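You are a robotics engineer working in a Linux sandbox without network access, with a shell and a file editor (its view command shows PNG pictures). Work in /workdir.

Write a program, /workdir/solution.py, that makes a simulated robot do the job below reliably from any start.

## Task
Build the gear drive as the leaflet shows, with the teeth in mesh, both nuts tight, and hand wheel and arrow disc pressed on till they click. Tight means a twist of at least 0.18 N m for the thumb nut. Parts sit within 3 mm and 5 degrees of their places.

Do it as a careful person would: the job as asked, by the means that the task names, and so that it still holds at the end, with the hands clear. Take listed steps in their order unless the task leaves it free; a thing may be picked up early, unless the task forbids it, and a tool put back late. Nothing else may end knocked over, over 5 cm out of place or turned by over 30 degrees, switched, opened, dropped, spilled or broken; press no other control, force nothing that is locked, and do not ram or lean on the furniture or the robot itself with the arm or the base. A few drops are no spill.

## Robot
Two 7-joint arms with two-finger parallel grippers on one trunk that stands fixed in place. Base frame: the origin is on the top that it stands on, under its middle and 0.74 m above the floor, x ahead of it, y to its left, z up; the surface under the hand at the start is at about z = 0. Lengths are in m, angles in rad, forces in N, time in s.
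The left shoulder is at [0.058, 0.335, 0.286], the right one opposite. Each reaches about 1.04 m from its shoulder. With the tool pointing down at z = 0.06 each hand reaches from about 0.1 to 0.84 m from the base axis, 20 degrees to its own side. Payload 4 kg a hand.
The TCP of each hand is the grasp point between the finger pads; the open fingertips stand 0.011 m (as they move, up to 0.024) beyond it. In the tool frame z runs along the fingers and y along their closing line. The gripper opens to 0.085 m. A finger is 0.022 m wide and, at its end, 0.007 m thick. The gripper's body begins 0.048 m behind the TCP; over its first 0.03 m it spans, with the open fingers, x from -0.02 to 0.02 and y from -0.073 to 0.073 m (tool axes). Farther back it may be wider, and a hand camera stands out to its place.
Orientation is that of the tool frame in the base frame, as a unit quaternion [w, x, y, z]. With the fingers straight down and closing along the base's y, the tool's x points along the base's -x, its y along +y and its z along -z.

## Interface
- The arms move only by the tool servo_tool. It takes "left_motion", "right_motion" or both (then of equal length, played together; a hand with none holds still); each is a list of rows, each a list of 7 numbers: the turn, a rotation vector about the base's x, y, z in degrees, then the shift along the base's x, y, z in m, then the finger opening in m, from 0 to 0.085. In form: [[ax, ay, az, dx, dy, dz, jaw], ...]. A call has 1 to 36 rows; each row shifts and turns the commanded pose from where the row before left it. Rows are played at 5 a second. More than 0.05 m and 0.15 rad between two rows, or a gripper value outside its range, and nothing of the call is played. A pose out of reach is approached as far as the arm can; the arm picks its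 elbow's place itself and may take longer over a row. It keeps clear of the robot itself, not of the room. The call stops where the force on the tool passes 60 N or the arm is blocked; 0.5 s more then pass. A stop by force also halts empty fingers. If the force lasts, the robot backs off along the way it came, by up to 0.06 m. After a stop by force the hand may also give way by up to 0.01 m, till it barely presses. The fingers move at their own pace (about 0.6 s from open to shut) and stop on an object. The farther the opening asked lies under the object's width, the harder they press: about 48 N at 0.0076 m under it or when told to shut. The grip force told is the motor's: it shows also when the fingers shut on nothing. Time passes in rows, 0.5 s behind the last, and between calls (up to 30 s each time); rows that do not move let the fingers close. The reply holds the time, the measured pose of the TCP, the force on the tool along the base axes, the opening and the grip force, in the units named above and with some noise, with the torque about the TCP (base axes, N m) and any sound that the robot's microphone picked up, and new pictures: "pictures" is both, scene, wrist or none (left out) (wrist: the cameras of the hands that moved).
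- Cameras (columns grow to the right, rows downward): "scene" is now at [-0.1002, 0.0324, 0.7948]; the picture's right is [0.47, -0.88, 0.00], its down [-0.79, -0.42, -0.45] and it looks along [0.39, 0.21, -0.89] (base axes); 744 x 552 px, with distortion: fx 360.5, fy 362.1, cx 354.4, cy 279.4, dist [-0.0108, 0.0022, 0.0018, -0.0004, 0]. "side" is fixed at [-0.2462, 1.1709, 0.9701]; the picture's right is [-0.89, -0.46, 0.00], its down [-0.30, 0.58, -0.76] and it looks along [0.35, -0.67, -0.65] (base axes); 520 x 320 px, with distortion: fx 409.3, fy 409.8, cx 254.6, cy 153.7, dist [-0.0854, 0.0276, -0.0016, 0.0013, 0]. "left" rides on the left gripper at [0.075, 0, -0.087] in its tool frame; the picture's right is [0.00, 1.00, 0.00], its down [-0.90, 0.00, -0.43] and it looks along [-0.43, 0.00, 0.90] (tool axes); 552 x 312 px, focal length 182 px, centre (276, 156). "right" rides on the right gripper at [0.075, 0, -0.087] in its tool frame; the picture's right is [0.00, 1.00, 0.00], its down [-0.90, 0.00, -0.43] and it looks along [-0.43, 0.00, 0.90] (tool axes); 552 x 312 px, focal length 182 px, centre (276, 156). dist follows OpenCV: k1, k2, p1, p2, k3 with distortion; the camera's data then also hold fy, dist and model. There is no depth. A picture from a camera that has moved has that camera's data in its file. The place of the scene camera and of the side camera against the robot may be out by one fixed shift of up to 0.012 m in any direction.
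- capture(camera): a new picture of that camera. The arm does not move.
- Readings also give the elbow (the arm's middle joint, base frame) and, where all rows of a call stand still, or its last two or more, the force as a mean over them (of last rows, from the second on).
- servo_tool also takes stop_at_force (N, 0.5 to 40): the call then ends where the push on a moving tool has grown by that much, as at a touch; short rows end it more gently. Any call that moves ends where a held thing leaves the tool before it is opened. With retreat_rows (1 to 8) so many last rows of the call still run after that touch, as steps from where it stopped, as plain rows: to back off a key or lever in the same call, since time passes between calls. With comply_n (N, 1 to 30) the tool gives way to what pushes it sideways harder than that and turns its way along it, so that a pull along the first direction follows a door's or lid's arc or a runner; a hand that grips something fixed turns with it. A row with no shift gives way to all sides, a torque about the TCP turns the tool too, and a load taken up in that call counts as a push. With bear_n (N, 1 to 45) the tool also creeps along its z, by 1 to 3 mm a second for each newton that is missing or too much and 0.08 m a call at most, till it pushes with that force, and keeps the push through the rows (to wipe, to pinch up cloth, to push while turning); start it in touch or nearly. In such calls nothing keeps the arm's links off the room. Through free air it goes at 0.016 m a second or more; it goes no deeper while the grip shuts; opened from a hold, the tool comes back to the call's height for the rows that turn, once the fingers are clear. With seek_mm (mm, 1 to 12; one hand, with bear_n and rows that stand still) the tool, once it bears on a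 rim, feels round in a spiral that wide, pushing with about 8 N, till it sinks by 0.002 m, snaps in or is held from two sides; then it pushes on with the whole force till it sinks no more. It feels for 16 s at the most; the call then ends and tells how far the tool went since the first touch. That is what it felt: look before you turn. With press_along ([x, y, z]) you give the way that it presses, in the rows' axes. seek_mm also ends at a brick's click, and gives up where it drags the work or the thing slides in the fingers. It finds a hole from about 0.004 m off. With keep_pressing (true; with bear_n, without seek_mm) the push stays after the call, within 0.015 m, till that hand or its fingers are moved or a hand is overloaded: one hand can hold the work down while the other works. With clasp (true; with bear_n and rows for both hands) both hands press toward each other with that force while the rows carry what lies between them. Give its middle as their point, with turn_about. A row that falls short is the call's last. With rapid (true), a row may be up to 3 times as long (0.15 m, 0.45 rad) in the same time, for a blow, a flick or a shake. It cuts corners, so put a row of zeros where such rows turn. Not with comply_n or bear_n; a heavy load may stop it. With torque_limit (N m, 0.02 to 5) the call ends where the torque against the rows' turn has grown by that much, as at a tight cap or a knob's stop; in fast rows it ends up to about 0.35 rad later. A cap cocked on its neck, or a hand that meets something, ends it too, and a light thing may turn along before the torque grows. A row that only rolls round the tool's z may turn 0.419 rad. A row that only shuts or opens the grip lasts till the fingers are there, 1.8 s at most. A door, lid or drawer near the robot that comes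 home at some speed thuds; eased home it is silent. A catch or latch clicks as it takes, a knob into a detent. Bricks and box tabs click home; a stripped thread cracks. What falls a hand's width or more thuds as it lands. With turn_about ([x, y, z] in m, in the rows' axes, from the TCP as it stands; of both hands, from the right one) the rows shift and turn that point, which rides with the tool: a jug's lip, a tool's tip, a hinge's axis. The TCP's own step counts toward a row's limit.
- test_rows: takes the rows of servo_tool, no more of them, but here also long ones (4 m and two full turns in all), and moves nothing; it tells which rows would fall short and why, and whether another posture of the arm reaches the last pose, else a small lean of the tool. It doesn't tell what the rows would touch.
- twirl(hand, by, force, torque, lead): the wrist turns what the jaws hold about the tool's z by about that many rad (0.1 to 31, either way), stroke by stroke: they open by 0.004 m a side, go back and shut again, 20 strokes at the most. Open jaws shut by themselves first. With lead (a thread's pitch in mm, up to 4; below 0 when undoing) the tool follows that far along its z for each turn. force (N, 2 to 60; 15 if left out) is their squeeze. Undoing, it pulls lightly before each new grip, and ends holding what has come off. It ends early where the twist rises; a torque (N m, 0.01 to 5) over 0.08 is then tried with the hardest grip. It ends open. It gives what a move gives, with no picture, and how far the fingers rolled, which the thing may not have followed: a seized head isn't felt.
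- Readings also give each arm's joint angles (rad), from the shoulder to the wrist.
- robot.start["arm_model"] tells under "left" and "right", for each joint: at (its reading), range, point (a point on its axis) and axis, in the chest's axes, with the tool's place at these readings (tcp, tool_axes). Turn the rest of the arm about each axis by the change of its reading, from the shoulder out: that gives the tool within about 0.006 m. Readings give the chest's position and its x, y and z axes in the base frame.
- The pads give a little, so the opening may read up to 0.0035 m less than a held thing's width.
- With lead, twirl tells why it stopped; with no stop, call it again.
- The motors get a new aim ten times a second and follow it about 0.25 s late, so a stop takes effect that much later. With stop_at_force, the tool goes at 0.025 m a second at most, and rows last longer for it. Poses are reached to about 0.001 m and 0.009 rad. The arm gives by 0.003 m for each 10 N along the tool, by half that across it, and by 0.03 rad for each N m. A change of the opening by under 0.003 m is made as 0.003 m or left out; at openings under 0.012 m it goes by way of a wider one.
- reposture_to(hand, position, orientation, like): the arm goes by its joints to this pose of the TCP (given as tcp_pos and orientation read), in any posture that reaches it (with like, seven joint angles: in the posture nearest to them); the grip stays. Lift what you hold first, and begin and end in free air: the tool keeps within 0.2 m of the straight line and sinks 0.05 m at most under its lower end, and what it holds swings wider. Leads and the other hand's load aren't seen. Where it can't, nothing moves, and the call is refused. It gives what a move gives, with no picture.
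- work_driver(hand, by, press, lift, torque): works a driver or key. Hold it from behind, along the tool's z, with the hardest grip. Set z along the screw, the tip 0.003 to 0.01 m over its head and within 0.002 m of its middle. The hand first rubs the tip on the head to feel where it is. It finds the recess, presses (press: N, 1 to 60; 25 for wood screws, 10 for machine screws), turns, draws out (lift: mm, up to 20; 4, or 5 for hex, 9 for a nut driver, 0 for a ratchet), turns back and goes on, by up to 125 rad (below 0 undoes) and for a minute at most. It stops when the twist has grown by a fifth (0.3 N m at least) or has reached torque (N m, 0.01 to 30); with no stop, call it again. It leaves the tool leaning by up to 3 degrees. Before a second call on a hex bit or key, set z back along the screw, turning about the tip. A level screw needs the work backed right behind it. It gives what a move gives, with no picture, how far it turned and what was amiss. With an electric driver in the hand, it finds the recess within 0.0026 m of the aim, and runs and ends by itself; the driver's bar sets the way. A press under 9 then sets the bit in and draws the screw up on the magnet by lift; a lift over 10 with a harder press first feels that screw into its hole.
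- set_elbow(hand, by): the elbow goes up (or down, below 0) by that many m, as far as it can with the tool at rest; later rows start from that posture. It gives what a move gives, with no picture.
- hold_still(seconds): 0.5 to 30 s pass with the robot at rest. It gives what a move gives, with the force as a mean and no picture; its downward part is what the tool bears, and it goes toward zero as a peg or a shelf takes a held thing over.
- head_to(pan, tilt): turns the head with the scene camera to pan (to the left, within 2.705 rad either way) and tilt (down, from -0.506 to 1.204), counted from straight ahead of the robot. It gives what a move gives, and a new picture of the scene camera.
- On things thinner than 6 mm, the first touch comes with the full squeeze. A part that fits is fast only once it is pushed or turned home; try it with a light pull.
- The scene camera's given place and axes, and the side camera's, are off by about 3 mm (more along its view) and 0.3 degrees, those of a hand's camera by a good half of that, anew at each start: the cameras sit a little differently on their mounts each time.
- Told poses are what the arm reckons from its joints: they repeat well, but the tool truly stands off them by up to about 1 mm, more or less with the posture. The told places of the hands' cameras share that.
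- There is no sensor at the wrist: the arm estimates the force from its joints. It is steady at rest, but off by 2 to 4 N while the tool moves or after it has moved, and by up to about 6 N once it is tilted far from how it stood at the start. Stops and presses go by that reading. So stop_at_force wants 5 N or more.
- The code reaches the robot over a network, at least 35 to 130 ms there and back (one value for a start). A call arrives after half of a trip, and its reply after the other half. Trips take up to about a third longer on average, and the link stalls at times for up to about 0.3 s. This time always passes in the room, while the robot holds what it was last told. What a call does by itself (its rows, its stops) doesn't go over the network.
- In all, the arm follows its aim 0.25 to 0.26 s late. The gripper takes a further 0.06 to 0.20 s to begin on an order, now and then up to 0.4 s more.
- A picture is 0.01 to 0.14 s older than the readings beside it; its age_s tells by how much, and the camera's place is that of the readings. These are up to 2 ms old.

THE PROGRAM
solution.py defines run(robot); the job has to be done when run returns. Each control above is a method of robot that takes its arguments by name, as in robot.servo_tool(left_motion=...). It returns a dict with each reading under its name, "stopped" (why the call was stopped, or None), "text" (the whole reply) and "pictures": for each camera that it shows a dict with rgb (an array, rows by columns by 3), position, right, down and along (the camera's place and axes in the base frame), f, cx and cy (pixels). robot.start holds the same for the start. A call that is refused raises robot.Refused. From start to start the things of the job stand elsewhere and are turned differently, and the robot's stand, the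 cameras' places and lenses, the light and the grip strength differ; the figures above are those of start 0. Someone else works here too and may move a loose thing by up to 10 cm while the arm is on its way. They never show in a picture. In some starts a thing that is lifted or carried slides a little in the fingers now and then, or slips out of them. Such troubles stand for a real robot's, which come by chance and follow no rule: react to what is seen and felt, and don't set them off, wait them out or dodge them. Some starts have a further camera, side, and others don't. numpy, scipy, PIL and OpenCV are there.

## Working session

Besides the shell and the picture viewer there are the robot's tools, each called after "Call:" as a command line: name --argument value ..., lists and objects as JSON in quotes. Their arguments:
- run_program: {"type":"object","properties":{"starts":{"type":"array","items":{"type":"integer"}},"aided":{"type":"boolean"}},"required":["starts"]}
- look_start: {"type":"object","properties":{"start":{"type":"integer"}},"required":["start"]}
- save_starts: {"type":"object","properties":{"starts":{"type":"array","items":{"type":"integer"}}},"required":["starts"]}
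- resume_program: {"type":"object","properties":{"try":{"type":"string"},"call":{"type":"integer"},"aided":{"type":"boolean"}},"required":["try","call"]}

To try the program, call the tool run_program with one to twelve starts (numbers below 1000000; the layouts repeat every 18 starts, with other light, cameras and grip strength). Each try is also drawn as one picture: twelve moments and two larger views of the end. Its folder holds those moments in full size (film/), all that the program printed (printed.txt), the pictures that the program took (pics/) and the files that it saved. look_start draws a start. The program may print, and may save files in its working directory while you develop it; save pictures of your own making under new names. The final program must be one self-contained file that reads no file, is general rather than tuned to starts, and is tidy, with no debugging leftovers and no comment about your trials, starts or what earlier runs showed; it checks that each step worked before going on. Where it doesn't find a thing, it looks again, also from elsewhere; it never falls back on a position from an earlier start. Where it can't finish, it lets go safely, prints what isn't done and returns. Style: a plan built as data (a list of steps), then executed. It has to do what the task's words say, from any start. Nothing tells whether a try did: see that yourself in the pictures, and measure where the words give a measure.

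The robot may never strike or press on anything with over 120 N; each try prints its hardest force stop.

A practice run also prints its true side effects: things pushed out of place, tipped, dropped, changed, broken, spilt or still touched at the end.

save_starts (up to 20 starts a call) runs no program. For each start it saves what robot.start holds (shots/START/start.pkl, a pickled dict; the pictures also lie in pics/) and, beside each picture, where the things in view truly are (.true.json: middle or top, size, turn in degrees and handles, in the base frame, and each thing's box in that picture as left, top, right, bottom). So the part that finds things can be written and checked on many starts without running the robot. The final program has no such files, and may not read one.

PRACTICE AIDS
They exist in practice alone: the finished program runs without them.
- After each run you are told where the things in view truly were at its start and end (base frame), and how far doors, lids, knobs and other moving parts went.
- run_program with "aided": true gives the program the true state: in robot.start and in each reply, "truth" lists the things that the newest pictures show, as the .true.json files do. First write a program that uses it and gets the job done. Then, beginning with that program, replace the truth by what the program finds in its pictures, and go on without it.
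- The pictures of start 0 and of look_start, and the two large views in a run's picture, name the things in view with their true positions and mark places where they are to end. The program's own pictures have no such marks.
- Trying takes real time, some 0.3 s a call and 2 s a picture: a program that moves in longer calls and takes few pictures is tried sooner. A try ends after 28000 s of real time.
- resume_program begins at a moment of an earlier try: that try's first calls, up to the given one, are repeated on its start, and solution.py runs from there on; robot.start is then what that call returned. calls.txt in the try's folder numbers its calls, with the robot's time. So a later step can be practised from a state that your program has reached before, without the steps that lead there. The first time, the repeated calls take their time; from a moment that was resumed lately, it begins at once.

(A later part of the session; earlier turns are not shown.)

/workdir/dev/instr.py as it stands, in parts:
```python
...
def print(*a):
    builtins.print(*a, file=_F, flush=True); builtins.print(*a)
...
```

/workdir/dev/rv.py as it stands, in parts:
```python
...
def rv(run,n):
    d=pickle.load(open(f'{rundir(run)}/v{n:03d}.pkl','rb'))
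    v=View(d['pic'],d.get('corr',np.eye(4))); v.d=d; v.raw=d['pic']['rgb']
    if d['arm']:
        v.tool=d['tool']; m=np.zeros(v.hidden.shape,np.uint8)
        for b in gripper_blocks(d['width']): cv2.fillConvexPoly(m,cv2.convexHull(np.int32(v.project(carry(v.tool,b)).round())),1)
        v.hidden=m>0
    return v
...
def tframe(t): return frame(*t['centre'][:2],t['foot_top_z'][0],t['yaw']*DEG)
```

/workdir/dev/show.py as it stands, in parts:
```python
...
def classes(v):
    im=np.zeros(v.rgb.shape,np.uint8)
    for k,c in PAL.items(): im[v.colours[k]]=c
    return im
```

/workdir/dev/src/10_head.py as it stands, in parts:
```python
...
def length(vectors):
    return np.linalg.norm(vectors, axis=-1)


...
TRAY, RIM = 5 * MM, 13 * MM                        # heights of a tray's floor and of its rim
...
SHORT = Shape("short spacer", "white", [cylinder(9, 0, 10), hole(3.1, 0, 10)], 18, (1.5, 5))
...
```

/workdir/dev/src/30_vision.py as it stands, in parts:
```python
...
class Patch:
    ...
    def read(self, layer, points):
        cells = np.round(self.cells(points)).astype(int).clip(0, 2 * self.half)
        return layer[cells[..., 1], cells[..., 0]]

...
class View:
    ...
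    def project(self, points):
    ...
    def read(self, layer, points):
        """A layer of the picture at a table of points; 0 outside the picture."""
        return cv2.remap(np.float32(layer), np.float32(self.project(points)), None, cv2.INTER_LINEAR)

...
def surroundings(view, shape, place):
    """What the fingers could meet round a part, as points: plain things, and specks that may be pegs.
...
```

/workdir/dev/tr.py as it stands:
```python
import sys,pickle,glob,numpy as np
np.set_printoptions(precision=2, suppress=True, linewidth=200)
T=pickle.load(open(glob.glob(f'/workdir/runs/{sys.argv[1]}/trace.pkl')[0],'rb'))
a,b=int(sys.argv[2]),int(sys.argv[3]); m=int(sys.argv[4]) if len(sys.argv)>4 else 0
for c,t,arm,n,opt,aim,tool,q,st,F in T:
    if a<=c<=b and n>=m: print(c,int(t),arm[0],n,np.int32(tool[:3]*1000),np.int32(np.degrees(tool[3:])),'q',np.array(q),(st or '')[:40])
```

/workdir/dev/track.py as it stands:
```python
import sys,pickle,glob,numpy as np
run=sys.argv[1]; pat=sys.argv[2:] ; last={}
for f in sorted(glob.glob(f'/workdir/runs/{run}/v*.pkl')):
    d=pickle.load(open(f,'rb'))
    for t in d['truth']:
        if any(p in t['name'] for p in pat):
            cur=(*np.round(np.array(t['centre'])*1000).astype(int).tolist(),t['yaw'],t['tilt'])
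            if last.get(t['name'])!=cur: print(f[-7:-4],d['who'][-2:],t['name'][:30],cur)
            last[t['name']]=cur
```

```bash
cd /workdir && grep -E "==|leaflet| at |forced|unwind|elbow|no route" runs/013_start26/log.txt | cut -c1-130 | head -150
```

```text
[    0 c0 p0]    leaflet [427.5  68. ] -44.4042291226388
[    0 c0 p0] == mount the short spacer at +20 mm
[   13 c4 p0]    unwinding right [-0.305, 0.396, 1.297, 1.681, -0.384, 1.365, 0.443]
[   17 c8 p3]    leaflet [429.  68.] -45.26366581533504
[   31 c10 p3]    at left [369.6 278.3 133.6] [238.   0.] cost 0.03 room 0.035
[   34 c13 p4]    at left [333.1 337.3 120. ] [-121.8    0. ] cost 0.00 room 0.035
[   37 c16 p5]    at left [434.6 273.3 120. ] [-121.8    0. ] cost 0.00 room 0.035
[   44 c19 p6]    at left [435.2 273.9 120. ] [58.2  0. ] cost 0.47 room 0.035
[   46 c22 p7]    at left [333.6 337.9 120. ] [58.2  0. ] cost 0.00 room 0.035
[   50 c25 p8]    at left [437.7 690.9 140.1] [72.  0.] cost 0.17 room 0.035
[   52 c28 p9]    at left [415.9 623.9  60.8] [72.  0.] cost 0.00 room 0.035
[   62 c35 p11]    at left [401.3 293.5  87.9] [147.8  -0. ] cost 0.20 room 0.035
[   70 c41 p13] == mount the tall spacer at +60 mm
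[   75 c43 p13]    at left [326.1 542.6 140.1] [144.   0.] cost 0.14 room 0.035
[   77 c46 p14]    at left [384.5 497.4  63.3] [144.   0.] cost 0.00 room 0.035
[   86 c53 p16]    at left [435.8 271.8  83.7] [147.7  -0. ] cost 0.01 room 0.035
[   94 c59 p18] == mount the red pinion at -60 mm
[   98 c61 p18]    at left [584.4 445.6 140.1] [144.   0.] cost 0.14 room 0.035
[  101 c64 p19]    at left [633.  398.8  81.3] [140.8   0. ] cost 0.01 room 0.035
[  110 c71 p21]    at left [334.3 335.2  86.2] [147.8  -0.2] cost 0.02 room 0.035
[  117 c77 p23] == mount the yellow double gear at -20 mm
[  121 c79 p23]    at left [461.1 441.3 140.1] [144.   0.] cost 0.14 room 0.035
[  124 c82 p24]    at left [516.5 402.3  61.4] [188.9   0. ] cost 0.13 room 0.035
[  133 c89 p26]    at left [367.8 314.   83.1] [151.4  -0.1] cost 0.16 room 0.035
[  141 c95 p28] == mount the short spacer at -20 mm
[  145 c97 p28]    at left [383.5 501.4 140.1] [144.   0.] cost 0.15 room 0.035
[  149 c100 p29]    at left [425.8 433.1  66.8] [72. 30.] cost 2.64 room 0.035
[  158 c107 p31]    at left [372.6 310.9  93.6] [148.   30.1] cost 0.20 room 0.035
[  165 c113 p33] == mount the green double gear at +20 mm
[  170 c115 p33]    at left [516.4 502.2 140.1] [144.   0.] cost 0.14 room 0.035
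[  174 c118 p34]    at left [570.7 463.9  61.4] [206.9   0. ] cost 0.21 room 0.035
[  184 c125 p36]    at left [401.6 292.4  83.8] [142.3  -0.2] cost 0.27 room 0.035
[  191 c131 p38] == mount the blue gear at +60 mm
[  195 c133 p38]    at left [528.7 388.1 140.1] [144.   0.] cost 0.14 room 0.035
[  199 c136 p39]    at left [577.2 346.5  61.4] [98.9  0. ] cost 1.06 room 0.035
[  208 c143 p41]    at left [433.  273.4  77.1] [140.8  -0.2] cost 0.23 room 0.035
[  214 c149 p43] == mount the bridge bar at +0 mm
[  237 c151 p43]    at left [109.1   8.7 133.6] [568.   0.] cost 1.54 room 0.035
[  243 c154 p44]    at left [155.5  -0.4  71.3] [135.6   0. ] cost 0.63 room 0.035
[  253 c161 p46]    at left [410.3 287.2  94.4] [147.8  -0.3] cost 0.06 room 0.035
[  260 c168 p48] == mount the thumb nut at -110 mm
[  266 c170 p48]    no route right [ 0.2 -0.7  0.3  1.9  0. ] [0.4 0.3 0.1 7.  0. ]
[  278 c173 p48]    at right [397.9 313.3 152.1] [399.9  20. ] cost 2.35 room 0.035
[  282 c176 p49]    at right [316.5 322.8 120. ] [39.7  0. ] cost 0.47 room 0.035
[  284 c179 p50]    at right [451.4 286.8 147.5] [39.7 20. ] cost 0.93 room 0.035
[  291 c182 p51]    at right [410.3 255.6 128.5] [219.7   0. ] cost 1.07 room 0.035
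[  293 c185 p52]    at right [308.4 318.9 128.5] [219.7   0. ] cost 0.60 room 0.035
[  297 c188 p53]    at right [ 65.2  70.7 139.9] [216.   0.] cost 0.14 room 0.035
[  299 c191 p54]    at right [130.6 114.9  68.7] [216.  15.] cost 0.88 room 0.035
[  309 c198 p56]    at right [295.1 360.5 100.2] [142.2  14.8] cost 0.30 room 0.035
[  315 c204 p58] == tighten the thumb nut at -110 mm
[  315 c204 p58]    no route right [0.3 0.4 0.1 2.5 0.3] [ 0.2 -0.7  0.3  1.9  0. ]
[  315 c204 p58]    no route right [0.3 0.4 0.1 2.5 0.3] [ 0.3 -0.6  0.3  2.2  0. ]
[  315 c204 p58]    no route right [0.3 0.4 0.1 2.5 0.3] [ 0.1 -0.7  0.3  1.7  0. ]
[  325 c206 p58]    forced park right
[  329 c208 p58]    at left [295.4 362.9 113.4] [192.  10.] cost 0.15 room 0.035
[  532 c294 p60] == mount the thumb nut at +110 mm
[  537 c296 p60]    at left [ 68.8  88.2 140.1] [252.   0.] cost 0.16 room 0.035
[  542 c299 p61]    at left [ 97.4 139.3  71.7] [126.  15.] cost 1.08 room 0.035
[  552 c306 p63]    at left [481.  243.4 103.5] [148.   14.7] cost 0.06 room 0.035
[  558 c312 p65] == tighten the thumb nut at +110 mm
[  560 c314 p65]    at left [477.4 245.9 111.8] [168.   0.] cost 0.15 room 0.035
[  706 c396 p67] == mount the hand wheel at -60 mm
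[  706 c396 p67]    elbow left [0.977, 0.819, 1.306, 1.864, -0.866, 1.18, -1.337]
[  714 c399 p67]    at left [224.6 -46.4 140.1] [270.   0.] cost 0.19 room 0.035
[  717 c402 p68]    at left [222.3  18.4  63.1] [-148.1    0. ] cost 0.15 room 0.035
[  728 c409 p70]    at left [333.5 336.4  93.8] [-32.3  -0. ] cost 0.31 room 0.035
[  734 c415 p72] == press the hand wheel at -60 mm
[  736 c417 p72]    at left [333.6 336.2  96. ] [-32.   0.] cost 0.00 room 0.035
[  739 c420 p73] == mount the arrow disc at +60 mm
[  751 c423 p73]    at left [267.5  93.9 140.1] [342.   0.] cost 0.17 room 0.035
[  761 c427 p74]    at left [202.4 112.3  64.1] [253.6   0. ] cost 0.61 room 0.035
[  772 c434 p76]    at left [435.  272.8  95.3] [129.4  -0.2] cost 0.64 room 0.035
[  778 c440 p78] == press the arrow disc at +60 mm
[  780 c442 p78]    at left [435.2 272.7  95.5] [148.   0.] cost 0.05 room 0.035
```

```bash
cd /workdir && python dev/tr.py 013_start26 194 210; sed -n 200,210p runs/013_start26/calls.txt | cut -c1-400; grep -c "forced park" runs/013*/log.txt; grep -c "unwinding" runs/013*/log.txt; grep -c "elbow" runs/013*/log.txt;  grep -c "no route" runs/013*/log.txt
```

```text
194 303 r 1 [123 109  34] [-143   14] q [ 0.99  0.89 -0.53  1.64  0.28  0.91 -0.95] 
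196 305 r 6 [123 109 135] [-143   15] q [ 0.96  0.72 -0.58  1.56  0.19  1.14 -0.92] 
198 309 r 13 [294 360  99] [142  14] q [ 1.09  1.23 -0.24  0.45 -0.02  1.41 -1.83] 
200 310 r 2 [294 360  99] [142  14] q [ 1.09  1.23 -0.24  0.44 -0.02  1.41 -1.82] 
201 312 r 7 [294 359  84] [142  14] q [ 1.09  1.24 -0.24  0.48 -0.02  1.37 -1.82] 
202 313 r 1 [294 359  84] [142  14] q [ 1.09  1.24 -0.24  0.48 -0.02  1.37 -1.82] 
203 315 r 4 [294 360 135] [142  14] q [ 1.1   1.22 -0.24  0.37 -0.03  1.5  -1.84] 
205 316 r 6 [293 359 197] [142  14] q [ 1.13  1.27 -0.2   0.04 -0.06  1.76 -1.86] 
208 328 l 15 [294 362 113] [-167   10] q [-0.11  0.3   0.06  2.29 -0.04  0.72 -0.02] 
210 331 l 11 [295 362  83] [-167   10] q [-0.12  0.39  0.05  2.32 -0.05  0.6  -0.  ] 
200 310.4 s servo_tool
201 312.4 s servo_tool
202 313.8 s servo_tool
203 315.1 s servo_tool
204 315.2 s capture
205 316.8 s servo_tool
206 325.0 s reposture_to
207 325.1 s test_rows
208 328.7 s servo_tool
209 328.7 s capture
210 331.6 s servo_tool
runs/013_start20/log.txt:0
runs/013_start21/log.txt:0
runs/013_start24/log.txt:0
runs/013_start26/log.txt:1
runs/013_start27/log.txt:1
runs/013_start30/log.txt:0
runs/013_start31/log.txt:1
runs/013_start33/log.txt:0
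runs/013_start34/log.txt:0
runs/013_start35/log.txt:0
runs/013_start20/log.txt:2
runs/013_start21/log.txt:0
runs/013_start24/log.txt:1
runs/013_start26/log.txt:1
runs/013_start27/log.txt:2
runs/013_start30/log.txt:2
runs/013_start31/log.txt:2
runs/013_start33/log.txt:1
runs/013_start34/log.txt:1
runs/013_start35/log.txt:3
runs/013_start20/log.txt:2
runs/013_start21/log.txt:1
runs/013_start24/log.txt:2
runs/013_start26/log.txt:1
runs/013_start27/log.txt:1
runs/013_start30/log.txt:1
runs/013_start31/log.txt:4
runs/013_start33/log.txt:1
runs/013_start34/log.txt:6
runs/013_start35/log.txt:8
runs/013_start20/log.txt:1
runs/013_start21/log.txt:1
runs/013_start24/log.txt:2
runs/013_start26/log.txt:4
runs/013_start27/log.txt:5
runs/013_start30/log.txt:1
runs/013_start31/log.txt:4
runs/013_start33/log.txt:0
runs/013_start34/log.txt:0
runs/013_start35/log.txt:0
```

```bash
cd /workdir && cat runs/013_start33/log.txt | cut -c1-170 | head -90
```

```text
[    0 c0 p0]    leaflet [ 507. -109.] -0.8594366926962388
[    0 c0 p0] == mount the short spacer at +20 mm
[    0 c0 p0]    hits 0.6 []
[    0 c0 p0]    hits 0.6 []
[    9 c2 p0]    unwinding left [-0.311, 0.391, 1.292, 1.679, -0.384, 1.367, 0.435]
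[   17 c8 p3]    leaflet [ 507. -111.] -0.5729577951308269
[   17 c8 p3]    hits 0.55 [(0.89, 338, -147), (0.47, 197, -860), (0.42, 753, -528), (0.4, -123, 389), (0.37, -111, -395)]
[   17 c8 p3]    hits 0.6 [(0.87, 220, 233), (0.87, 140, 82), (0.79, 220, 233), (0.58, -87, -182), (0.56, -84, 123)]
[   33 c10 p3]    at right [ 330.2 -178.4  133.4] [256.   0.] cost 0.38 room 0.035
[   33 c11 p4]    bed [ 338.6 -146.9   -0. ] -13.331595421255972 0.5676278276012847 [np.float32(-0.014237653), np.float32(1.2225146)]
[   36 c13 p4]    at right [ 279.2 -133.1  120. ] [-104.2    0. ] cost 0.00 room 0.035
[   38 c16 p5]    at right [ 396.  -160.7  120. ] [-104.2    0. ] cost 0.00 room 0.035
[   45 c19 p6]    at right [ 398.  -160.7  120. ] [75.8  0. ] cost 0.47 room 0.035
[   48 c22 p7]    at right [ 281.2 -133.1  120. ] [75.8  0. ] cost 0.00 room 0.035
[   48 c23 p8]    calibrated right [-1.  -1.3  0. ] [ 0. -0.  0.] share 0.57
[   48 c23 p8]    vs truth [-0.1 -0.3 -0.5] spin -0.3 lean 0/0 foot 0.0
[   52 c25 p8]    at right [201.  297.8 139.9] [108.   0.] cost 0.22 room 0.035
[   52 c26 p9]    near [(0.88, 221, 233, 2), (0.86, 221, 235, 2)]
[   52 c26 p9]    resting level 0.0 flat 0.92 free 0.94 lean 2.6 [-0.3 -0.   0.3]
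[   54 c28 p9]    at right [219.  240.3  60.8] [108.   0.] cost 1.05 room 0.035
[   54 c29 p10]    again [0.2 0. ] share 0.68
[   54 c29 p10]    resting level 0.0 flat 0.78 free 0.79 lean 6.5 [-0.4  0.7  0.4]
[   54 c29 p10]    vs truth [-0.  -0.4  0. ] spin -0.0 lean 0/0 foot 0.0
mount the short spacer at +20 mm: the fingers met something beside the short spacer
[   59 c31 p10] == mount the short spacer at +20 mm
[   62 c34 p10]    at right [201.  299.1 139.9] [108.   0.] cost 0.13 room 0.035
[   62 c35 p11]    near [(0.86, 221, 235, 2), (0.84, 221, 235, 2)]
[   62 c35 p11]    resting level 0.005 flat 0.88 free 0.94 lean 1.2 [-0.2  0.1 -3.4]
[   68 c37 p11]    at right [228.2 244.2  70.1] [234.  15.] cost 1.45 room 0.035
[   68 c38 p12]    again [-0.9 -0.3] share 0.46
[   68 c38 p12]    resting level 0.005 flat 0.57 free 0.62 lean 5.3 [-0.3  0.4  0.9]
[   68 c38 p12]    vs truth [-0.1 -0.5  5. ] spin -0.0 lean 0/0 foot 0.0
mount the short spacer at +20 mm: the fingers did not close on the short spacer
[   73 c41 p12] == mount the short spacer at +20 mm
[   77 c44 p12]    at right [180.5 180.5 139.9] [234.   0.] cost 0.13 room 0.035
[   77 c45 p13]    near [(0.84, 221, 235, 2), (0.82, 221, 234, 2)]
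[   77 c45 p13]    resting level 0.0 flat 0.92 free 0.95 lean 3.2 [-0.2 -0.3 -0.7]
[   82 c47 p13]    at right [228.9 212.   61.8] [108.  30.] cost 6.20 room 0.035
[   82 c48 p14]    again [ 0.1 -0.5] share 0.56
[   82 c48 p14]    resting level 0.0 flat 0.70 free 0.74 lean 2.6 [-0.1 -0.3 -0.6]
[   82 c48 p14]    vs truth [-0.4  0.3  0. ] spin -0.0 lean 0/0 foot 0.0
mount the short spacer at +20 mm: the fingers met something beside the short spacer
[   87 c50 p14] == mount the short spacer at +20 mm
[  103 c55 p14]    at left [ 345.4 -113.9  133.4] [76.7  0. ] cost 0.45 room 0.035
[  103 c56 p15]    bed [ 339.7 -146.8    1.9] -13.441926262325849 0.6632747430692942 [np.float32(1.411701), np.float32(-0.010198524)]
[  106 c58 p15]    at left [ 281.4 -132.8  120. ] [76.7  0. ] cost 0.00 room 0.035
[  109 c61 p16]    at left [ 398.1 -160.7  120. ] [76.7  0. ] cost 0.00 room 0.035
[  115 c64 p17]    at left [ 398.  -160.8  120. ] [256.7   0. ] cost 0.47 room 0.035
[  118 c67 p18]    at left [ 281.2 -132.9  120. ] [256.7   0. ] cost 0.00 room 0.035
[  118 c68 p19]    calibrated left [ 2.2 -0.4  3. ] [ 0.   0.1 -0.1] share 0.63
[  118 c68 p19]    vs truth [-0.2 -0.1 -0.5] spin -0.4 lean 0/0 foot 0.0
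[  121 c70 p19]    at left [200.7 170.4 139.9] [252.   0.] cost 0.15 room 0.035
[  121 c71 p20]    near [(0.81, 222, 235, 2), (0.79, 222, 233, 2)]
[  121 c71 p20]    resting level 0.0 flat 0.88 free 0.94 lean 0.1 [-0.1 -0.1  0.8]
[  121 c71 p20]    another way
[  136 c76 p20]    at right [201.9 298.9 139.9] [108.   0.] cost 0.14 room 0.035
[  136 c77 p21]    near [(0.86, 222, 233, 2), (0.85, 222, 234, 2)]
[  136 c77 p21]    resting level 0.005 flat 0.87 free 0.93 lean 0.8 [-0.   0.1 -4.4]
[  146 c80 p21]    at right [212.3 227.1  70.1] [36. 15.] cost 2.23 room 0.035
[  146 c81 p22]    again [1.3 1. ] share 0.36
[  146 c81 p22]    resting level 0.005 flat 0.55 free 0.56 lean 1.0 [-0.1 -0.2  1.1]
[  146 c81 p22]    vs truth [0.  0.3 5. ] spin 0.0 lean 0/0 foot 0.0
mount the short spacer at +20 mm: the fingers did not close on the short spacer
[  152 c84 p22] == mount the short spacer at +20 mm
[  155 c87 p22]    at right [277.2 273.2 139.9] [36.  0.] cost 0.13 room 0.035
[  155 c88 p23]    near [(0.85, 221, 239, 2)]
[  155 c88 p23]    resting level 0.0 flat 0.95 free 0.95 lean 2.3 [ 0.1  0.3 -0.6]
[  155 c88 p23]    elbow right [0.902, 1.126, -1.028, 0.883, 0.887, 1.485, 2.143]
[  160 c91 p23]    at right [221.2 239.3  60.8] [0. 0.] cost 10.45 room 0.035
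[  160 c92 p24]    again [-0.4 -0.2] share 0.81
[  160 c92 p24]    resting level 0.0 flat 0.83 free 0.87 lean 3.5 [ 0.5  0.3 -0.7]
[  160 c92 p24]    vs truth [ 0.  -0.8  0. ] spin -0.0 lean 0/0 foot 0.0
mount the short spacer at +20 mm: the fingers did not close on the short spacer
[  172 c96 p24] == mount the short spacer at +20 mm
[  175 c99 p24]    at right [288.8 238.2 139.9] [0. 0.] cost 0.13 room 0.035
[  175 c100 p25]    near [(0.85, 220, 242, 2), (0.83, 221, 241, 2)]
[  175 c100 p25]    resting level 0.005 flat 0.86 free 0.91 lean 2.3 [ 0.4 -0.  -4.4]
[  179 c102 p25]    at right [207.4 222.6  66.8] [54. 30.] cost 2.23 room 0.035
[  179 c103 p26]    again [-0.4 -1.5] share 0.38
[  179 c103 p26]    resting level 0.005 flat 0.56 free 0.63 lean 2.0 [ 0.3  0.  -1. ]
[  179 c103 p26]    vs truth [ 0.2 -0.4  5. ] spin 0.0 lean 0/0 foot 0.0
mount the short spacer at +20 mm: the fingers did not close on the short spacer
[  185 c106 p26] == mount the short spacer at +20 mm
[  189 c109 p26]    at right [276.7 280.7 139.9] [36.  0.] cost 0.18 room 0.035
[  189 c110 p27]    near [(0.86, 219, 249, 2), (0.41, 91, 351, 2)]
[  189 c110 p27]    resting level 0.005 flat 0.91 free 0.95 lean 1.9 [-0.1  0.3 -2.7]
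[  192 c112 p27]    at right [200.7 234.8  66.8] [36. 30.] cost 2.15 room 0.035
[  192 c113 p28]    again [-1.2 -1.2] share 0.42
[  192 c113 p28]    resting level 0.005 flat 0.59 free 0.67 lean 1.3 [ 0.2  0.3 -1.1]
[  192 c113 p28]    vs truth [-0.2 -0.5  5. ] spin 0.0 lean 0/0 foot 0.0
```

```bash
cd /workdir && cat > /tmp/a.py <<'E'
exec(open('/workdir/dev/rv.py').read())
ims=[]
for run,n in (('013_start33',9),('013_start33',10),('013_start33',13),('013_start33',20)):
    v=rv(run,n)
    t=min([t for t in v.d['truth'] if 'short' in t['name']],key=lambda t:length(np.array(t['centre'][:2])-[.22,.235]))
    c=v.project(np.array(t['centre']))
    im=cv2.warpAffine(np.uint8(v.raw[...,::-1]),np.array([[6,0,300-6*c[0]],[0,6,250-6*c[1]]]),(600,500),flags=cv2.INTER_CUBIC)
    ims.append(im)
    print([ (t['name'],t['centre'],t['size'],t['yaw']) for t in v.d['truth'] if 'gear tray' in t['name'] or 'short' in t['name']])
cv2.imwrite('/tmp/a.png',np.vstack([np.hstack(ims[:2]),np.hstack(ims[2:])]))
E
python /tmp/a.py
```

```text
[('short spacer', [0.221, 0.235, 0.005], [0.018, 0.018, 0.01], -83.0), ('short spacer', [0.141, 0.085, 0.005], [0.018, 0.018, 0.01], -31.0), ('gear tray', [0.33, 0.14, 0.006], [0.17, 0.25, 0.012], -90.0)]
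[('short spacer', [0.221, 0.235, 0.005], [0.018, 0.018, 0.01], -83.0), ('short spacer', [0.141, 0.085, 0.005], [0.018, 0.018, 0.01], -31.0), ('gear tray', [0.33, 0.14, 0.006], [0.17, 0.25, 0.012], -90.0)]
[('short spacer', [0.222, 0.234, 0.005], [0.018, 0.018, 0.01], -83.0), ('short spacer', [0.141, 0.085, 0.005], [0.018, 0.018, 0.01], -31.0), ('gear tray', [0.33, 0.14, 0.006], [0.17, 0.25, 0.012], -90.0)]
[('short spacer', [0.222, 0.234, 0.005], [0.018, 0.018, 0.01], -83.0), ('short spacer', [0.141, 0.085, 0.005], [0.018, 0.018, 0.01], -31.0), ('gear tray', [0.33, 0.14, 0.006], [0.17, 0.25, 0.012], -90.0)]
```

View /tmp/a.png

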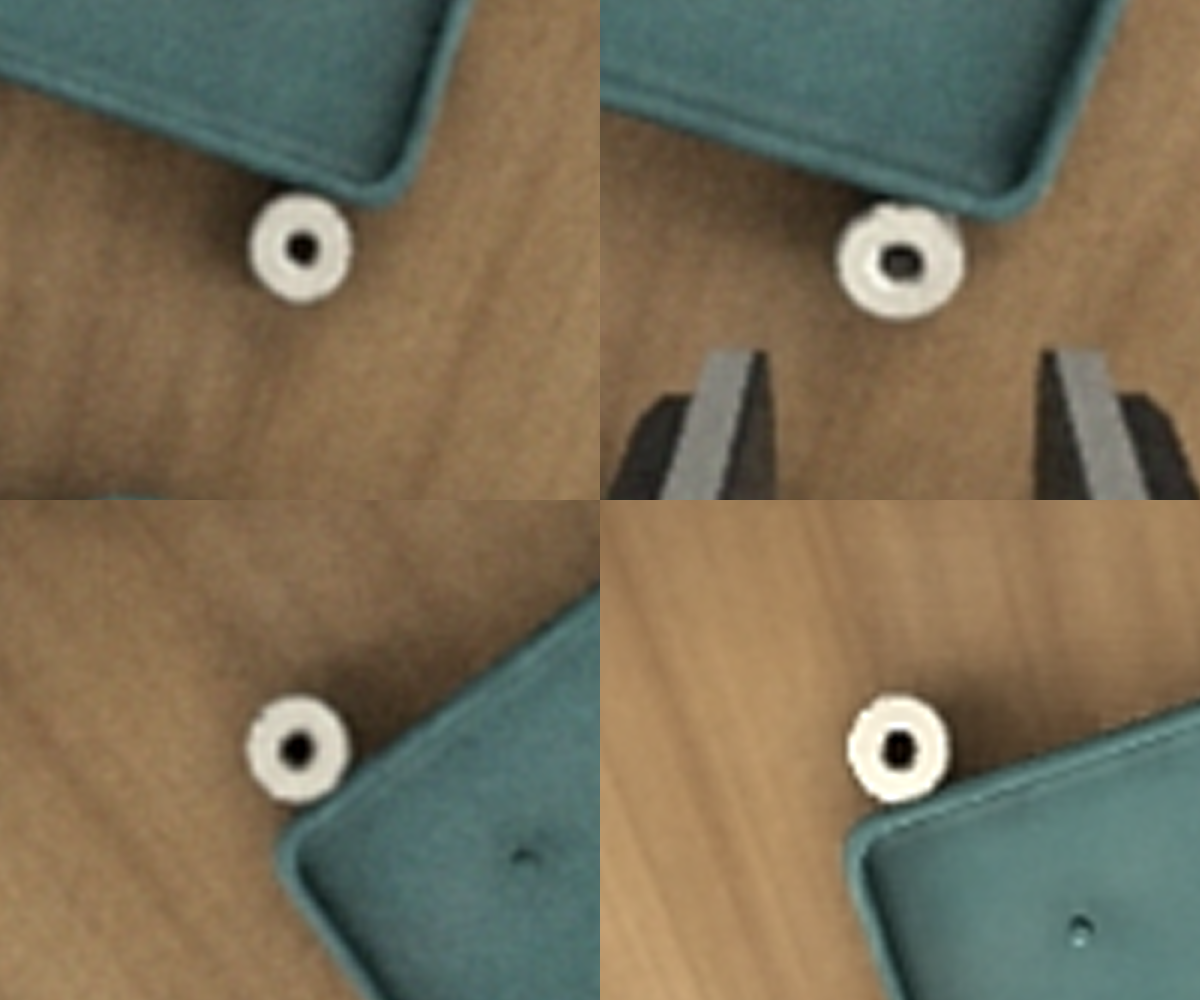

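```bash
cd /workdir && cat dev/show.py; cat > /tmp/a.py <<'E'
exec(open('/workdir/dev/rv.py').read())
exec(open('/workdir/dev/show.py').read())
ims=[]
for run,n in (('013_start33',9),('013_start33',11),('013_start33',13)):
    v=rv(run,n)
    t=min([t for t in v.d['truth'] if 'short' in t['name']],key=lambda t:length(np.array(t['centre'][:2])-[.22,.235]))
    things,specks,level=surroundings(v,SHORT,tframe(t))
    im=np.uint8(v.raw[...,::-1]).copy()
    for p in v.project(things*[1,1,0]+[0,0,RIM]): im[int(np.clip(p[1],0,311)),int(np.clip(p[0],0,551))]=(255,0,255)
    ims.append(np.hstack([im,classes(v)]))
    print(level)
cv2.imwrite('/tmp/a.png',np.vstack(ims))
E
python /tmp/a.py
```

```text
import numpy as np
PAL=dict(wood=(90,140,190),grey=(128,128,128),tray=(140,140,40),cloth=(255,255,0),blue=(255,0,0),green=(0,200,0),red=(0,0,255),yellow=(0,255,255),orange=(0,128,255),white=(255,255,255),black=(0,0,0))
def classes(v):
    im=np.zeros(v.rgb.shape,np.uint8)
    for k,c in PAL.items(): im[v.colours[k]]=c
    return im
0.005
0.005
0.0
```

View /tmp/a.png

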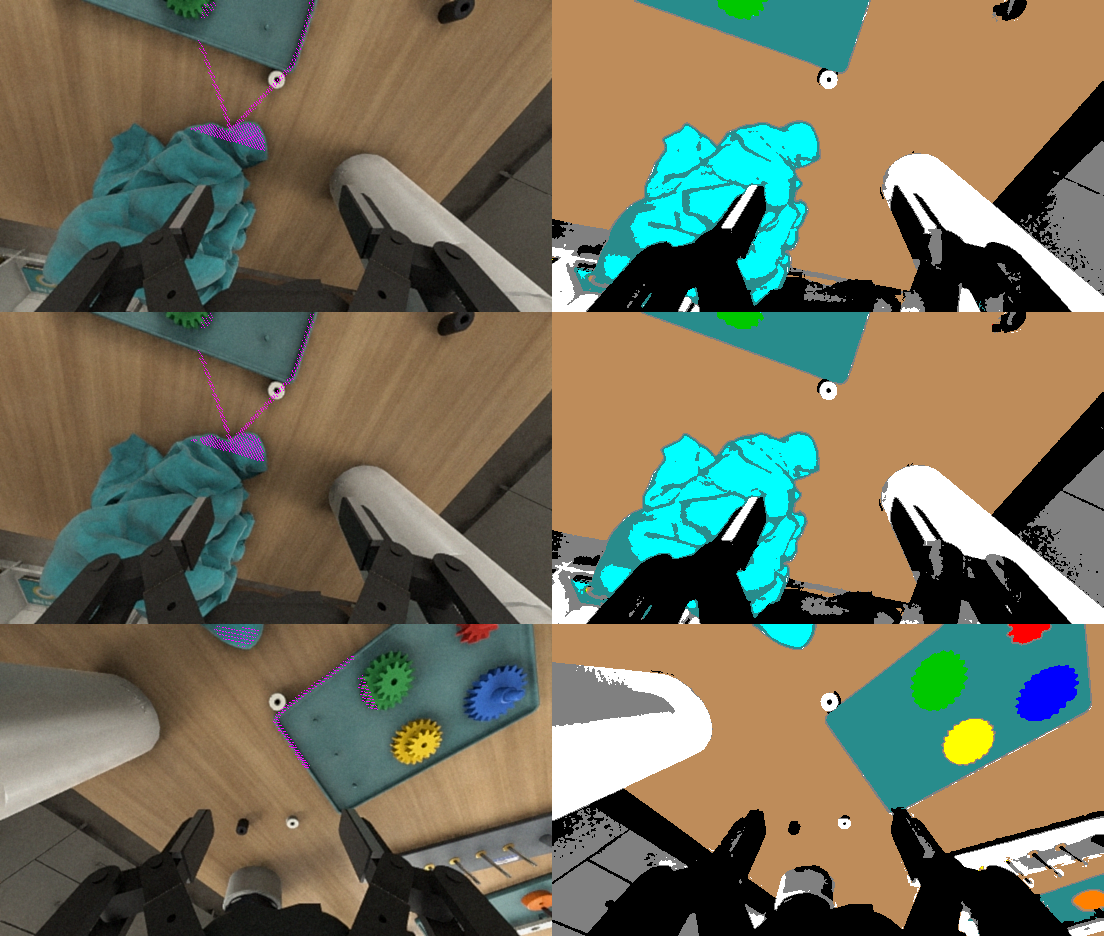

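```bash
cd /workdir && awk '/mount the thumb nut at -110/{p=1} p' runs/013_start35/log.txt | grep -v stroke | cut -c1-170 | head -100
```

```text
[  330 c187 p51] == mount the thumb nut at -110 mm
[  330 c187 p51]    hits 0.6 [(0.92, 128, -390), (0.91, 152, -303), (0.33, -17, -18), (0.3, -92, -16), (0.06, -73, -18)]
[  330 c187 p51]    elbow right [-0.22, 0.483, -1.121, 2.222, 0.627, 0.801, 1.491]
[  340 c190 p51]    at right [ 154.5 -425.8  120. ] [126.  20.] cost 3.85 room 0.035
[  340 c191 p52]    near [(0.96, 154, -314, 2), (0.89, 154, -312, 2), (0.88, 152, -312, 2)]
[  340 c191 p52]    resting level 0.0 flat 0.89 free 0.90 lean 1.4 [ 1.3 -1.6  2. ]
[  343 c193 p52]    at right [ 148.9 -421.8   53.4] [126.  45.] cost 1.50 room 0.035
[  343 c194 p53]    again [ 0.1 -0.7] share 0.73
[  343 c194 p53]    resting level 0.0 flat 0.79 free 0.79 lean 1.8 [-0.3  0.4 -0.1]
[  343 c194 p53]    vs truth [ 0.3 -0.3 -0.5] spin -0.0 lean 0/0 foot 0.0
[  348 c197 p54]    grip [11.8  0.  29. ] [12.8  0.2 28. ] w 0.0259 share 0.70
[  354 c200 p54]    at right [ 408.  -202.6   99.9] [496.8  45. ] cost 0.44 room 0.034
[  354 c201 p55]    grip check [ 0.3 -0.1 -0.3] 0.0 w 0.0259 share 0.67 slid [ 0.1 -0.   0. ] 0.67
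[  354 c201 p55]    vs truth [ 1.4 -1.2  0.2] spin -0.0 lean 0/0 foot 0.072
[  354 c201 p55]    bed check [0.3 0.5] -0.15 share 0.54
[  357 c203 p55]    lowered gap 5.0 [-1.   0.5]
[  358 c204 p55]    lowered gap 4.9 [-1.   0.5]
[  360 c206 p56]    grip check [ 0.1  0.1 -0.1] 0.0 w 0.0259 share 0.69 slid [ 0.  0. -0.] 0.68
[  360 c206 p56]    vs truth [ 1.7 -1.8 -0.2] spin -0.0 lean 0/0 foot 0.071
[  360 c206 p56]    bed check [0.  0.4] -0.14 share 0.58
[  363 c208 p56]    lowered gap 5.6 [ 1.6 -0.3]
[  364 c209 p56]    lowered gap 5.6 [ 1.6 -0.3]
[  365 c211 p57]    grip check [-0.  0.  0.] 0.0 w 0.0259 share 0.66 slid [-0.  0. -0.] 0.64
[  365 c211 p57]    vs truth [ 1.7 -1.6  0.1] spin 0.0 lean 1/1 foot 0.071
[  365 c211 p57]    bed check [0.3 0.2] -0.13 share 0.56
[  368 c213 p57]    lowered gap 4.8 [-1.8  0.1]
[  369 c214 p57]    lowered gap 4.6 [-2.   0.2]
[  370 c216 p58]    grip check [-0.2  0.   0.2] 0.0 w 0.0259 share 0.61 slid [-0.1  0.  -0.1] 0.60
[  370 c216 p58]    vs truth [ 2.  -1.6 -0.4] spin -0.0 lean 0/1 foot 0.071
[  370 c216 p58]    bed check [-0.4  0.3] 0.02 share 0.62
[  373 c218 p58]    lowered gap 5.5 [0.6 1.4]
[  375 c219 p58]    lowered gap 5.6 [0.9 1.2]
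[  376 c221 p59]    grip check [-0.2 -0.   0.2] 0.0 w 0.0259 share 0.56 slid [-0.1 -0.  -0.1] 0.56
[  376 c221 p59]    vs truth [ 0.9 -1.5 -0.6] spin 0.0 lean 0/1 foot 0.071
[  376 c221 p59]    bed check [ 0.  -0.2] -0.15 share 0.58
[  379 c223 p59]    lowered gap 5.3 [-1.2 -0.9]
[  380 c224 p59]    lowered gap 5.3 [-1.4 -1. ]
mount the thumb nut at -110 mm: the thumb nut does not go down
[  381 c225 p59] == mount the thumb nut at -110 mm
[  385 c228 p59]    at right [333.8 -31.1  63.9] [144.  45.] cost -0.27 room 0.035
[  406 c237 p60]    at left [ 285.  -190.3  133.5] [250.5   0. ] cost 0.00 room 0.035
[  406 c238 p61]    bed [ 296.9 -157.6    1.4] 160.48415392316133 0.618646899649207 [np.float32(1.3200693), np.float32(-0.2867371)]
[  410 c240 p61]    at left [ 353.3 -178.   120. ] [-109.6    0. ] cost 0.00 room 0.035
[  412 c243 p62]    at left [ 240.2 -137.9  120. ] [-109.6    0. ] cost 0.00 room 0.035
[  419 c246 p63]    at left [ 240.6 -137.3  120. ] [70.4  0. ] cost 0.47 room 0.035
[  422 c249 p64]    at left [ 353.7 -177.3  120. ] [70.4  0. ] cost 0.00 room 0.035
[  422 c250 p65]    calibrated left [-0.5 -0.4  1.4] [-0. -0.  0.] share 0.56
[  422 c250 p65]    vs truth [ 0.4  1.9 -0.5] spin -0.4 lean 0/0 foot 0.0
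[  425 c252 p65]    at left [346.   39.4 137.5] [72.  0.] cost 0.14 room 0.035
[  425 c253 p66]    near [(0.89, 323, -24, 2), (0.87, 323, -24, 2)]
[  425 c253 p66]    resting level 0.0 flat 0.90 free 0.94 lean 1.3 [ 0.1  0.3 -0.1]
[  427 c255 p66]    at left [323.3 -24.1  62.8] [72.  0.] cost 0.00 room 0.035
[  427 c256 p67]    again [1.  0.6] share 0.03
mount the thumb nut at -110 mm: the thumb nut is not where it was
[  427 c256 p67] == mount the thumb nut at -110 mm
[  430 c259 p67]    at left [344.3  40.2 140. ] [72.  0.] cost 0.13 room 0.035
[  430 c260 p68]    near [(0.92, 267, 19, 2)]
[  432 c262 p68]    at left [288.   84.2 140. ] [72.  0.] cost 0.13 room 0.035
[  432 c263 p69]    near [(0.88, 266, 20, 2), (0.86, 266, 20, 2)]
[  432 c263 p69]    resting level 0.0 flat 0.83 free 0.87 lean 2.1 [ 0.1  0.4 -1.1]
[  435 c265 p69]    at left [266.3  20.8  62.8] [72.  0.] cost 0.00 room 0.035
[  435 c266 p70]    again [-0.  -0.6] share 0.86
[  435 c266 p70]    resting level 0.0 flat 0.80 free 0.84 lean 1.6 [ 0.   0.7 -0.9]
[  435 c266 p70]    vs truth [-0.7 -0.6 -0.5] spin -0.0 lean 0/0 foot 0.0
[  440 c269 p71]    grip [ 0.1  0.  28.1] [ 0.6 -0.4 28.1] w 0.0259 share 0.81
[  445 c272 p71]    at left [ 399.5 -194.9   99.1] [520.4   0.1] cost 0.23 room 0.035
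[  445 c273 p72]    grip check [-0.1 -0.   0. ] 0.0 w 0.0256 share 0.75 slid [ 0.1 -0.  -0.2] 0.76
[  445 c273 p72]    vs truth [2.1 0.1 0.1] spin 0.0 lean 1/0 foot 0.071
[  445 c273 p72]    bed check [-0.3  0.2] -0.17 share 0.76
[  449 c275 p72]    lowered gap -0.4 [-1.  1.]
[  452 c278 p73]    inspect [-0.2 -0.1 -2.1] -0.0 share 0.80
[  452 c278 p73]    vs truth [ 1.3  0.9 -1.6] spin 0.0 lean 0/0 foot 0.055
[  452 c278 p73] == tighten the thumb nut at -110 mm
[  454 c280 p73]    at left [ 400.2 -194.9  111.8] [486.   0.] cost 0.09 room 0.035
[  454 c281 p74]    bed check [-0.1  0.9] 0.13 share 0.75
[  583 c330 p75]    inspect [ 0.4 -0.5 -1.3] -0.0 share 0.76
[  583 c330 p75]    vs truth [-0.   0.4 -0.8] spin -0.0 lean 0/0 foot 0.049
[  583 c330 p75] == mount the thumb nut at +110 mm
[  583 c330 p75]    hits 0.6 [(0.92, 128, -390), (0.91, 152, -303), (0.33, -17, -18), (0.3, -92, -16), (0.06, -73, -18)]
[  583 c330 p75]    elbow left [1.391, 1.058, 1.052, 1.038, -0.869, 1.45, -1.836]
[  596 c334 p75]    at left [ 204.1 -303.6  120. ] [  0. -25.] cost 1.61 room 0.035
[  596 c335 p76]    near [(0.91, 150, -308, 2)]
[  596 c335 p76]    resting level 0.0 flat 0.84 free 0.94 lean 7.5 [-1.4 -0.5 -0.2]
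[  604 c337 p76]    at left [ 159.9 -302.5   63.7] [216.  15.] cost 0.88 room 0.035
[  604 c338 p77]    again [2.8 1.4] share 0.78
[  604 c338 p77]    resting level 0.0 flat 0.43 free 0.69 lean 3.2 [-0.9 -1.1 -3.5]
[  604 c338 p77]    vs truth [-1.9  0.2 -4. ] spin 0.0 lean 3/0 foot 0.0
[  609 c341 p78]    grip [ 4.5  0.  29.8] [ 3.5  0.1 30. ] w 0.0259 share 0.55
[  614 c344 p78]    at left [ 195.6 -123.   101. ] [160.5  12.5] cost 0.15 room 0.035
[  614 c345 p79]    grip check [ 0.1  0.1 -0. ] 0.0 w 0.0259 share 0.60 slid [ 0.4  0.1 -0.6] 0.64
[  614 c345 p79]    vs truth [-2.8  1.4 -3.8] spin -0.0 lean 2/2 foot 0.074
[  614 c345 p79]    bed check [-0.6  0.2] 0.02 share 0.75
[  617 c347 p79]    lowered gap 2.8 [-0. -0.]
[  618 c348 p79]    lowered gap 2.8 [-0.2  0.1]
[  620 c350 p80]    grip check [ 0.1  0.1 -0. ] 0.0 w 0.0259 share 0.61 slid [ 0.4  0.1 -0.6] 0.62
[  620 c350 p80]    vs truth [-1.9  1.  -3.6] spin 0.0 lean 2/2 foot 0.074
[  620 c350 p80]    bed check [-0.3  0. ] -0.05 share 0.67
[  623 c352 p80]    lowered gap 2.5 [ 1.2 -0.3]
[  624 c353 p80]    lowered gap 2.5 [ 1.2 -0.2]
[  625 c355 p81]    grip check [ 0.   0.1 -0. ] 0.0 w 0.0259 share 0.61 slid [ 0.4  0.  -0.7] 0.63
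```

```bash
cd /workdir && awk '/ c355 p81/{p=1} p' runs/013_start35/log.txt | grep -v stroke | cut -c1-170 | head -42; python dev/track.py 013_start35 "drive bed" " bed" | head -20; python dev/track.py 013_start35 nut | tail -22; grep -E "calibrated" -A1 runs/013_start35/log.txt
```

```text
[  625 c355 p81]    grip check [ 0.   0.1 -0. ] 0.0 w 0.0259 share 0.61 slid [ 0.4  0.  -0.7] 0.63
[  625 c355 p81]    vs truth [-2.3  1.2 -3.8] spin 0.0 lean 2/2 foot 0.074
[  625 c355 p81]    bed check [-0.2  0. ] 0.03 share 0.71
[  629 c357 p81]    lowered gap 2.7 [-1.6  0.2]
[  630 c358 p81]    lowered gap 2.6 [-1.7  0.4]
[  631 c360 p82]    grip check [ 0.1  0.  -0. ] 0.0 w 0.0259 share 0.56 slid [ 0.5 -0.  -0.7] 0.60
[  631 c360 p82]    vs truth [-2.1  1.1 -3.6] spin -0.0 lean 2/2 foot 0.074
[  631 c360 p82]    bed check [-0.2  0. ] 0.05 share 0.72
[  635 c362 p82]    lowered gap 2.6 [-0.   1.3]
[  636 c363 p82]    lowered gap 2.6 [-0.1  1.4]
[  637 c365 p83]    grip check [-0. -0.  0.] 0.0 w 0.0259 share 0.58 slid [ 0.4 -0.  -0.7] 0.62
[  637 c365 p83]    vs truth [-2.4  0.8 -3.4] spin 0.0 lean 2/1 foot 0.074
[  637 c365 p83]    bed check [-0.4 -0.2] 0.14 share 0.63
[  640 c367 p83]    lowered gap 2.2 [-0.  -1.9]
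[  643 c370 p84]    inspect [ 0. -0. -0.] 0.0 share 0.19
[  643 c370 p84]    vs truth [-96.8 156.6  54.5] spin 0.0 lean 0/180 foot 0.0
[  644 c372 p84]    at left [ 157.7 -110.7  163.9] [162.   0.] cost 0.27 room 0.035
[  644 c373 p85]    bed check [ 0.  -0.5] 0.06 share 0.70
[  644 c373 p85]    inspect [0.2 0.1 1.8] 0.0 share 0.37
[  644 c373 p85]    vs truth [-96.6 156.5  56.3] spin -0.0 lean 0/180 foot 0.0
[  644 c373 p85] == tighten the thumb nut at +110 mm
[  648 c375 p85]    at left [ 193.3 -122.2  111.8] [468.   0.] cost 0.14 room 0.035
[  648 c376 p86]    bed check [-0.2  0.2] -0.39 share 0.57
tighten the thumb nut at +110 mm: the fingers did not close on the nut
[  656 c382 p86] == tighten the thumb nut at +110 mm
[  664 c385 p86]    unwinding left [-0.361, 0.339, 1.171, 1.682, -0.319, 1.332, 0.365]
[  674 c388 p86]    at right [ 192.2 -122.9  111.8] [240.   0.] cost 0.34 room 0.035
[  674 c389 p87]    bed check [-0.1 -0.6] 0.34 share 0.63
tighten the thumb nut at +110 mm: the fingers did not close on the nut
[  682 c395 p87] == tighten the thumb nut at +110 mm
[  684 c396 p87]    elbow right [-0.031, 0.764, -1.606, 2.349, 0.922, 1.063, 1.244]
[  692 c399 p87]    at right [ 192.3 -122.9  111.8] [240.   0.] cost 0.35 room 0.035
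[  692 c400 p88]    bed check [-0.2 -0.2] 0.23 share 0.65
tighten the thumb nut at +110 mm: the fingers did not close on the nut
[  700 c406 p88] == tighten the thumb nut at +110 mm
[  718 c412 p88]    at left [ 193.4 -122.   111.8] [468.   0.] cost 0.37 room 0.035
[  718 c413 p89]    bed check [0.1 0.3] -0.26 share 0.57
tighten the thumb nut at +110 mm: the fingers did not close on the nut
[  726 c419 p89] == tighten the thumb nut at +110 mm
[  727 c420 p89]    elbow left [1.897, 0.754, 1.028, 1.703, -0.716, 1.112, -1.51]
[  734 c423 p89]    at left [ 193.4 -121.9  111.8] [474.   0.] cost 0.40 room 0.035
[  734 c424 p90]    bed check [0.4 0.2] -0.11 share 0.60
001 ['scene'] gear drive bed (296, -160, 31, 161.0, 0)
075 ['confirm', 'inspect'] gear drive bed (296, -159, 31, 161.0, 0)
083 ['<lambda>', 'slide_on'] thumb nut (195, -124, 82, 91.0, 1)
083 ['<lambda>', 'slide_on'] thumb nut (400, -195, 56, -112.0, 0)
084 ['mount', 'inspect'] thumb nut (290, -279, 8, -80.0, 180)
084 ['mount', 'inspect'] thumb nut (400, -195, 56, -112.0, 0)
085 ['inspect', 'look_at'] thumb nut (290, -279, 8, -80.0, 180)
085 ['inspect', 'look_at'] thumb nut (400, -195, 56, -112.0, 0)
086 ['tighten', 'reach_for_nut'] thumb nut (290, -279, 8, -80.0, 180)
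086 ['tighten', 'reach_for_nut'] thumb nut (400, -195, 56, -112.0, 0)
087 ['tighten', 'reach_for_nut'] thumb nut (290, -279, 8, -80.0, 180)
087 ['tighten', 'reach_for_nut'] thumb nut (400, -195, 56, -112.0, 0)
088 ['tighten', 'reach_for_nut'] thumb nut (290, -279, 8, -80.0, 180)
088 ['tighten', 'reach_for_nut'] thumb nut (400, -195, 56, -112.0, 0)
089 ['tighten', 'reach_for_nut'] thumb nut (290, -279, 8, -80.0, 180)
089 ['tighten', 'reach_for_nut'] thumb nut (400, -195, 56, -112.0, 0)
090 ['tighten', 'reach_for_nut'] thumb nut (290, -279, 8, -80.0, 180)
090 ['tighten', 'reach_for_nut'] thumb nut (400, -195, 56, -112.0, 0)
091 ['tighten', 'reach_for_nut'] thumb nut (290, -279, 8, -80.0, 180)
091 ['tighten', 'reach_for_nut'] thumb nut (400, -195, 56, -112.0, 0)
092 ['tighten', 'reach_for_nut'] thumb nut (290, -279, 8, -80.0, 180)
092 ['tighten', 'reach_for_nut'] thumb nut (400, -195, 56, -112.0, 0)
093 ['tighten', 'reach_for_nut'] thumb nut (290, -279, 8, -80.0, 180)
093 ['tighten', 'reach_for_nut'] thumb nut (400, -195, 56, -112.0, 0)
[   44 c22 p8]    calibrated right [ 1.5 -2.5 -0.9] [ 0.  -0.   0.1] share 0.63
[   44 c22 p8]    vs truth [ 0.   0.6 -0.5] spin -0.4 lean 0/0 foot 0.0
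--
[  422 c250 p65]    calibrated left [-0.5 -0.4  1.4] [-0. -0.  0.] share 0.56
[  422 c250 p65]    vs truth [ 0.4  1.9 -0.5] spin -0.4 lean 0/0 foot 0.0
```

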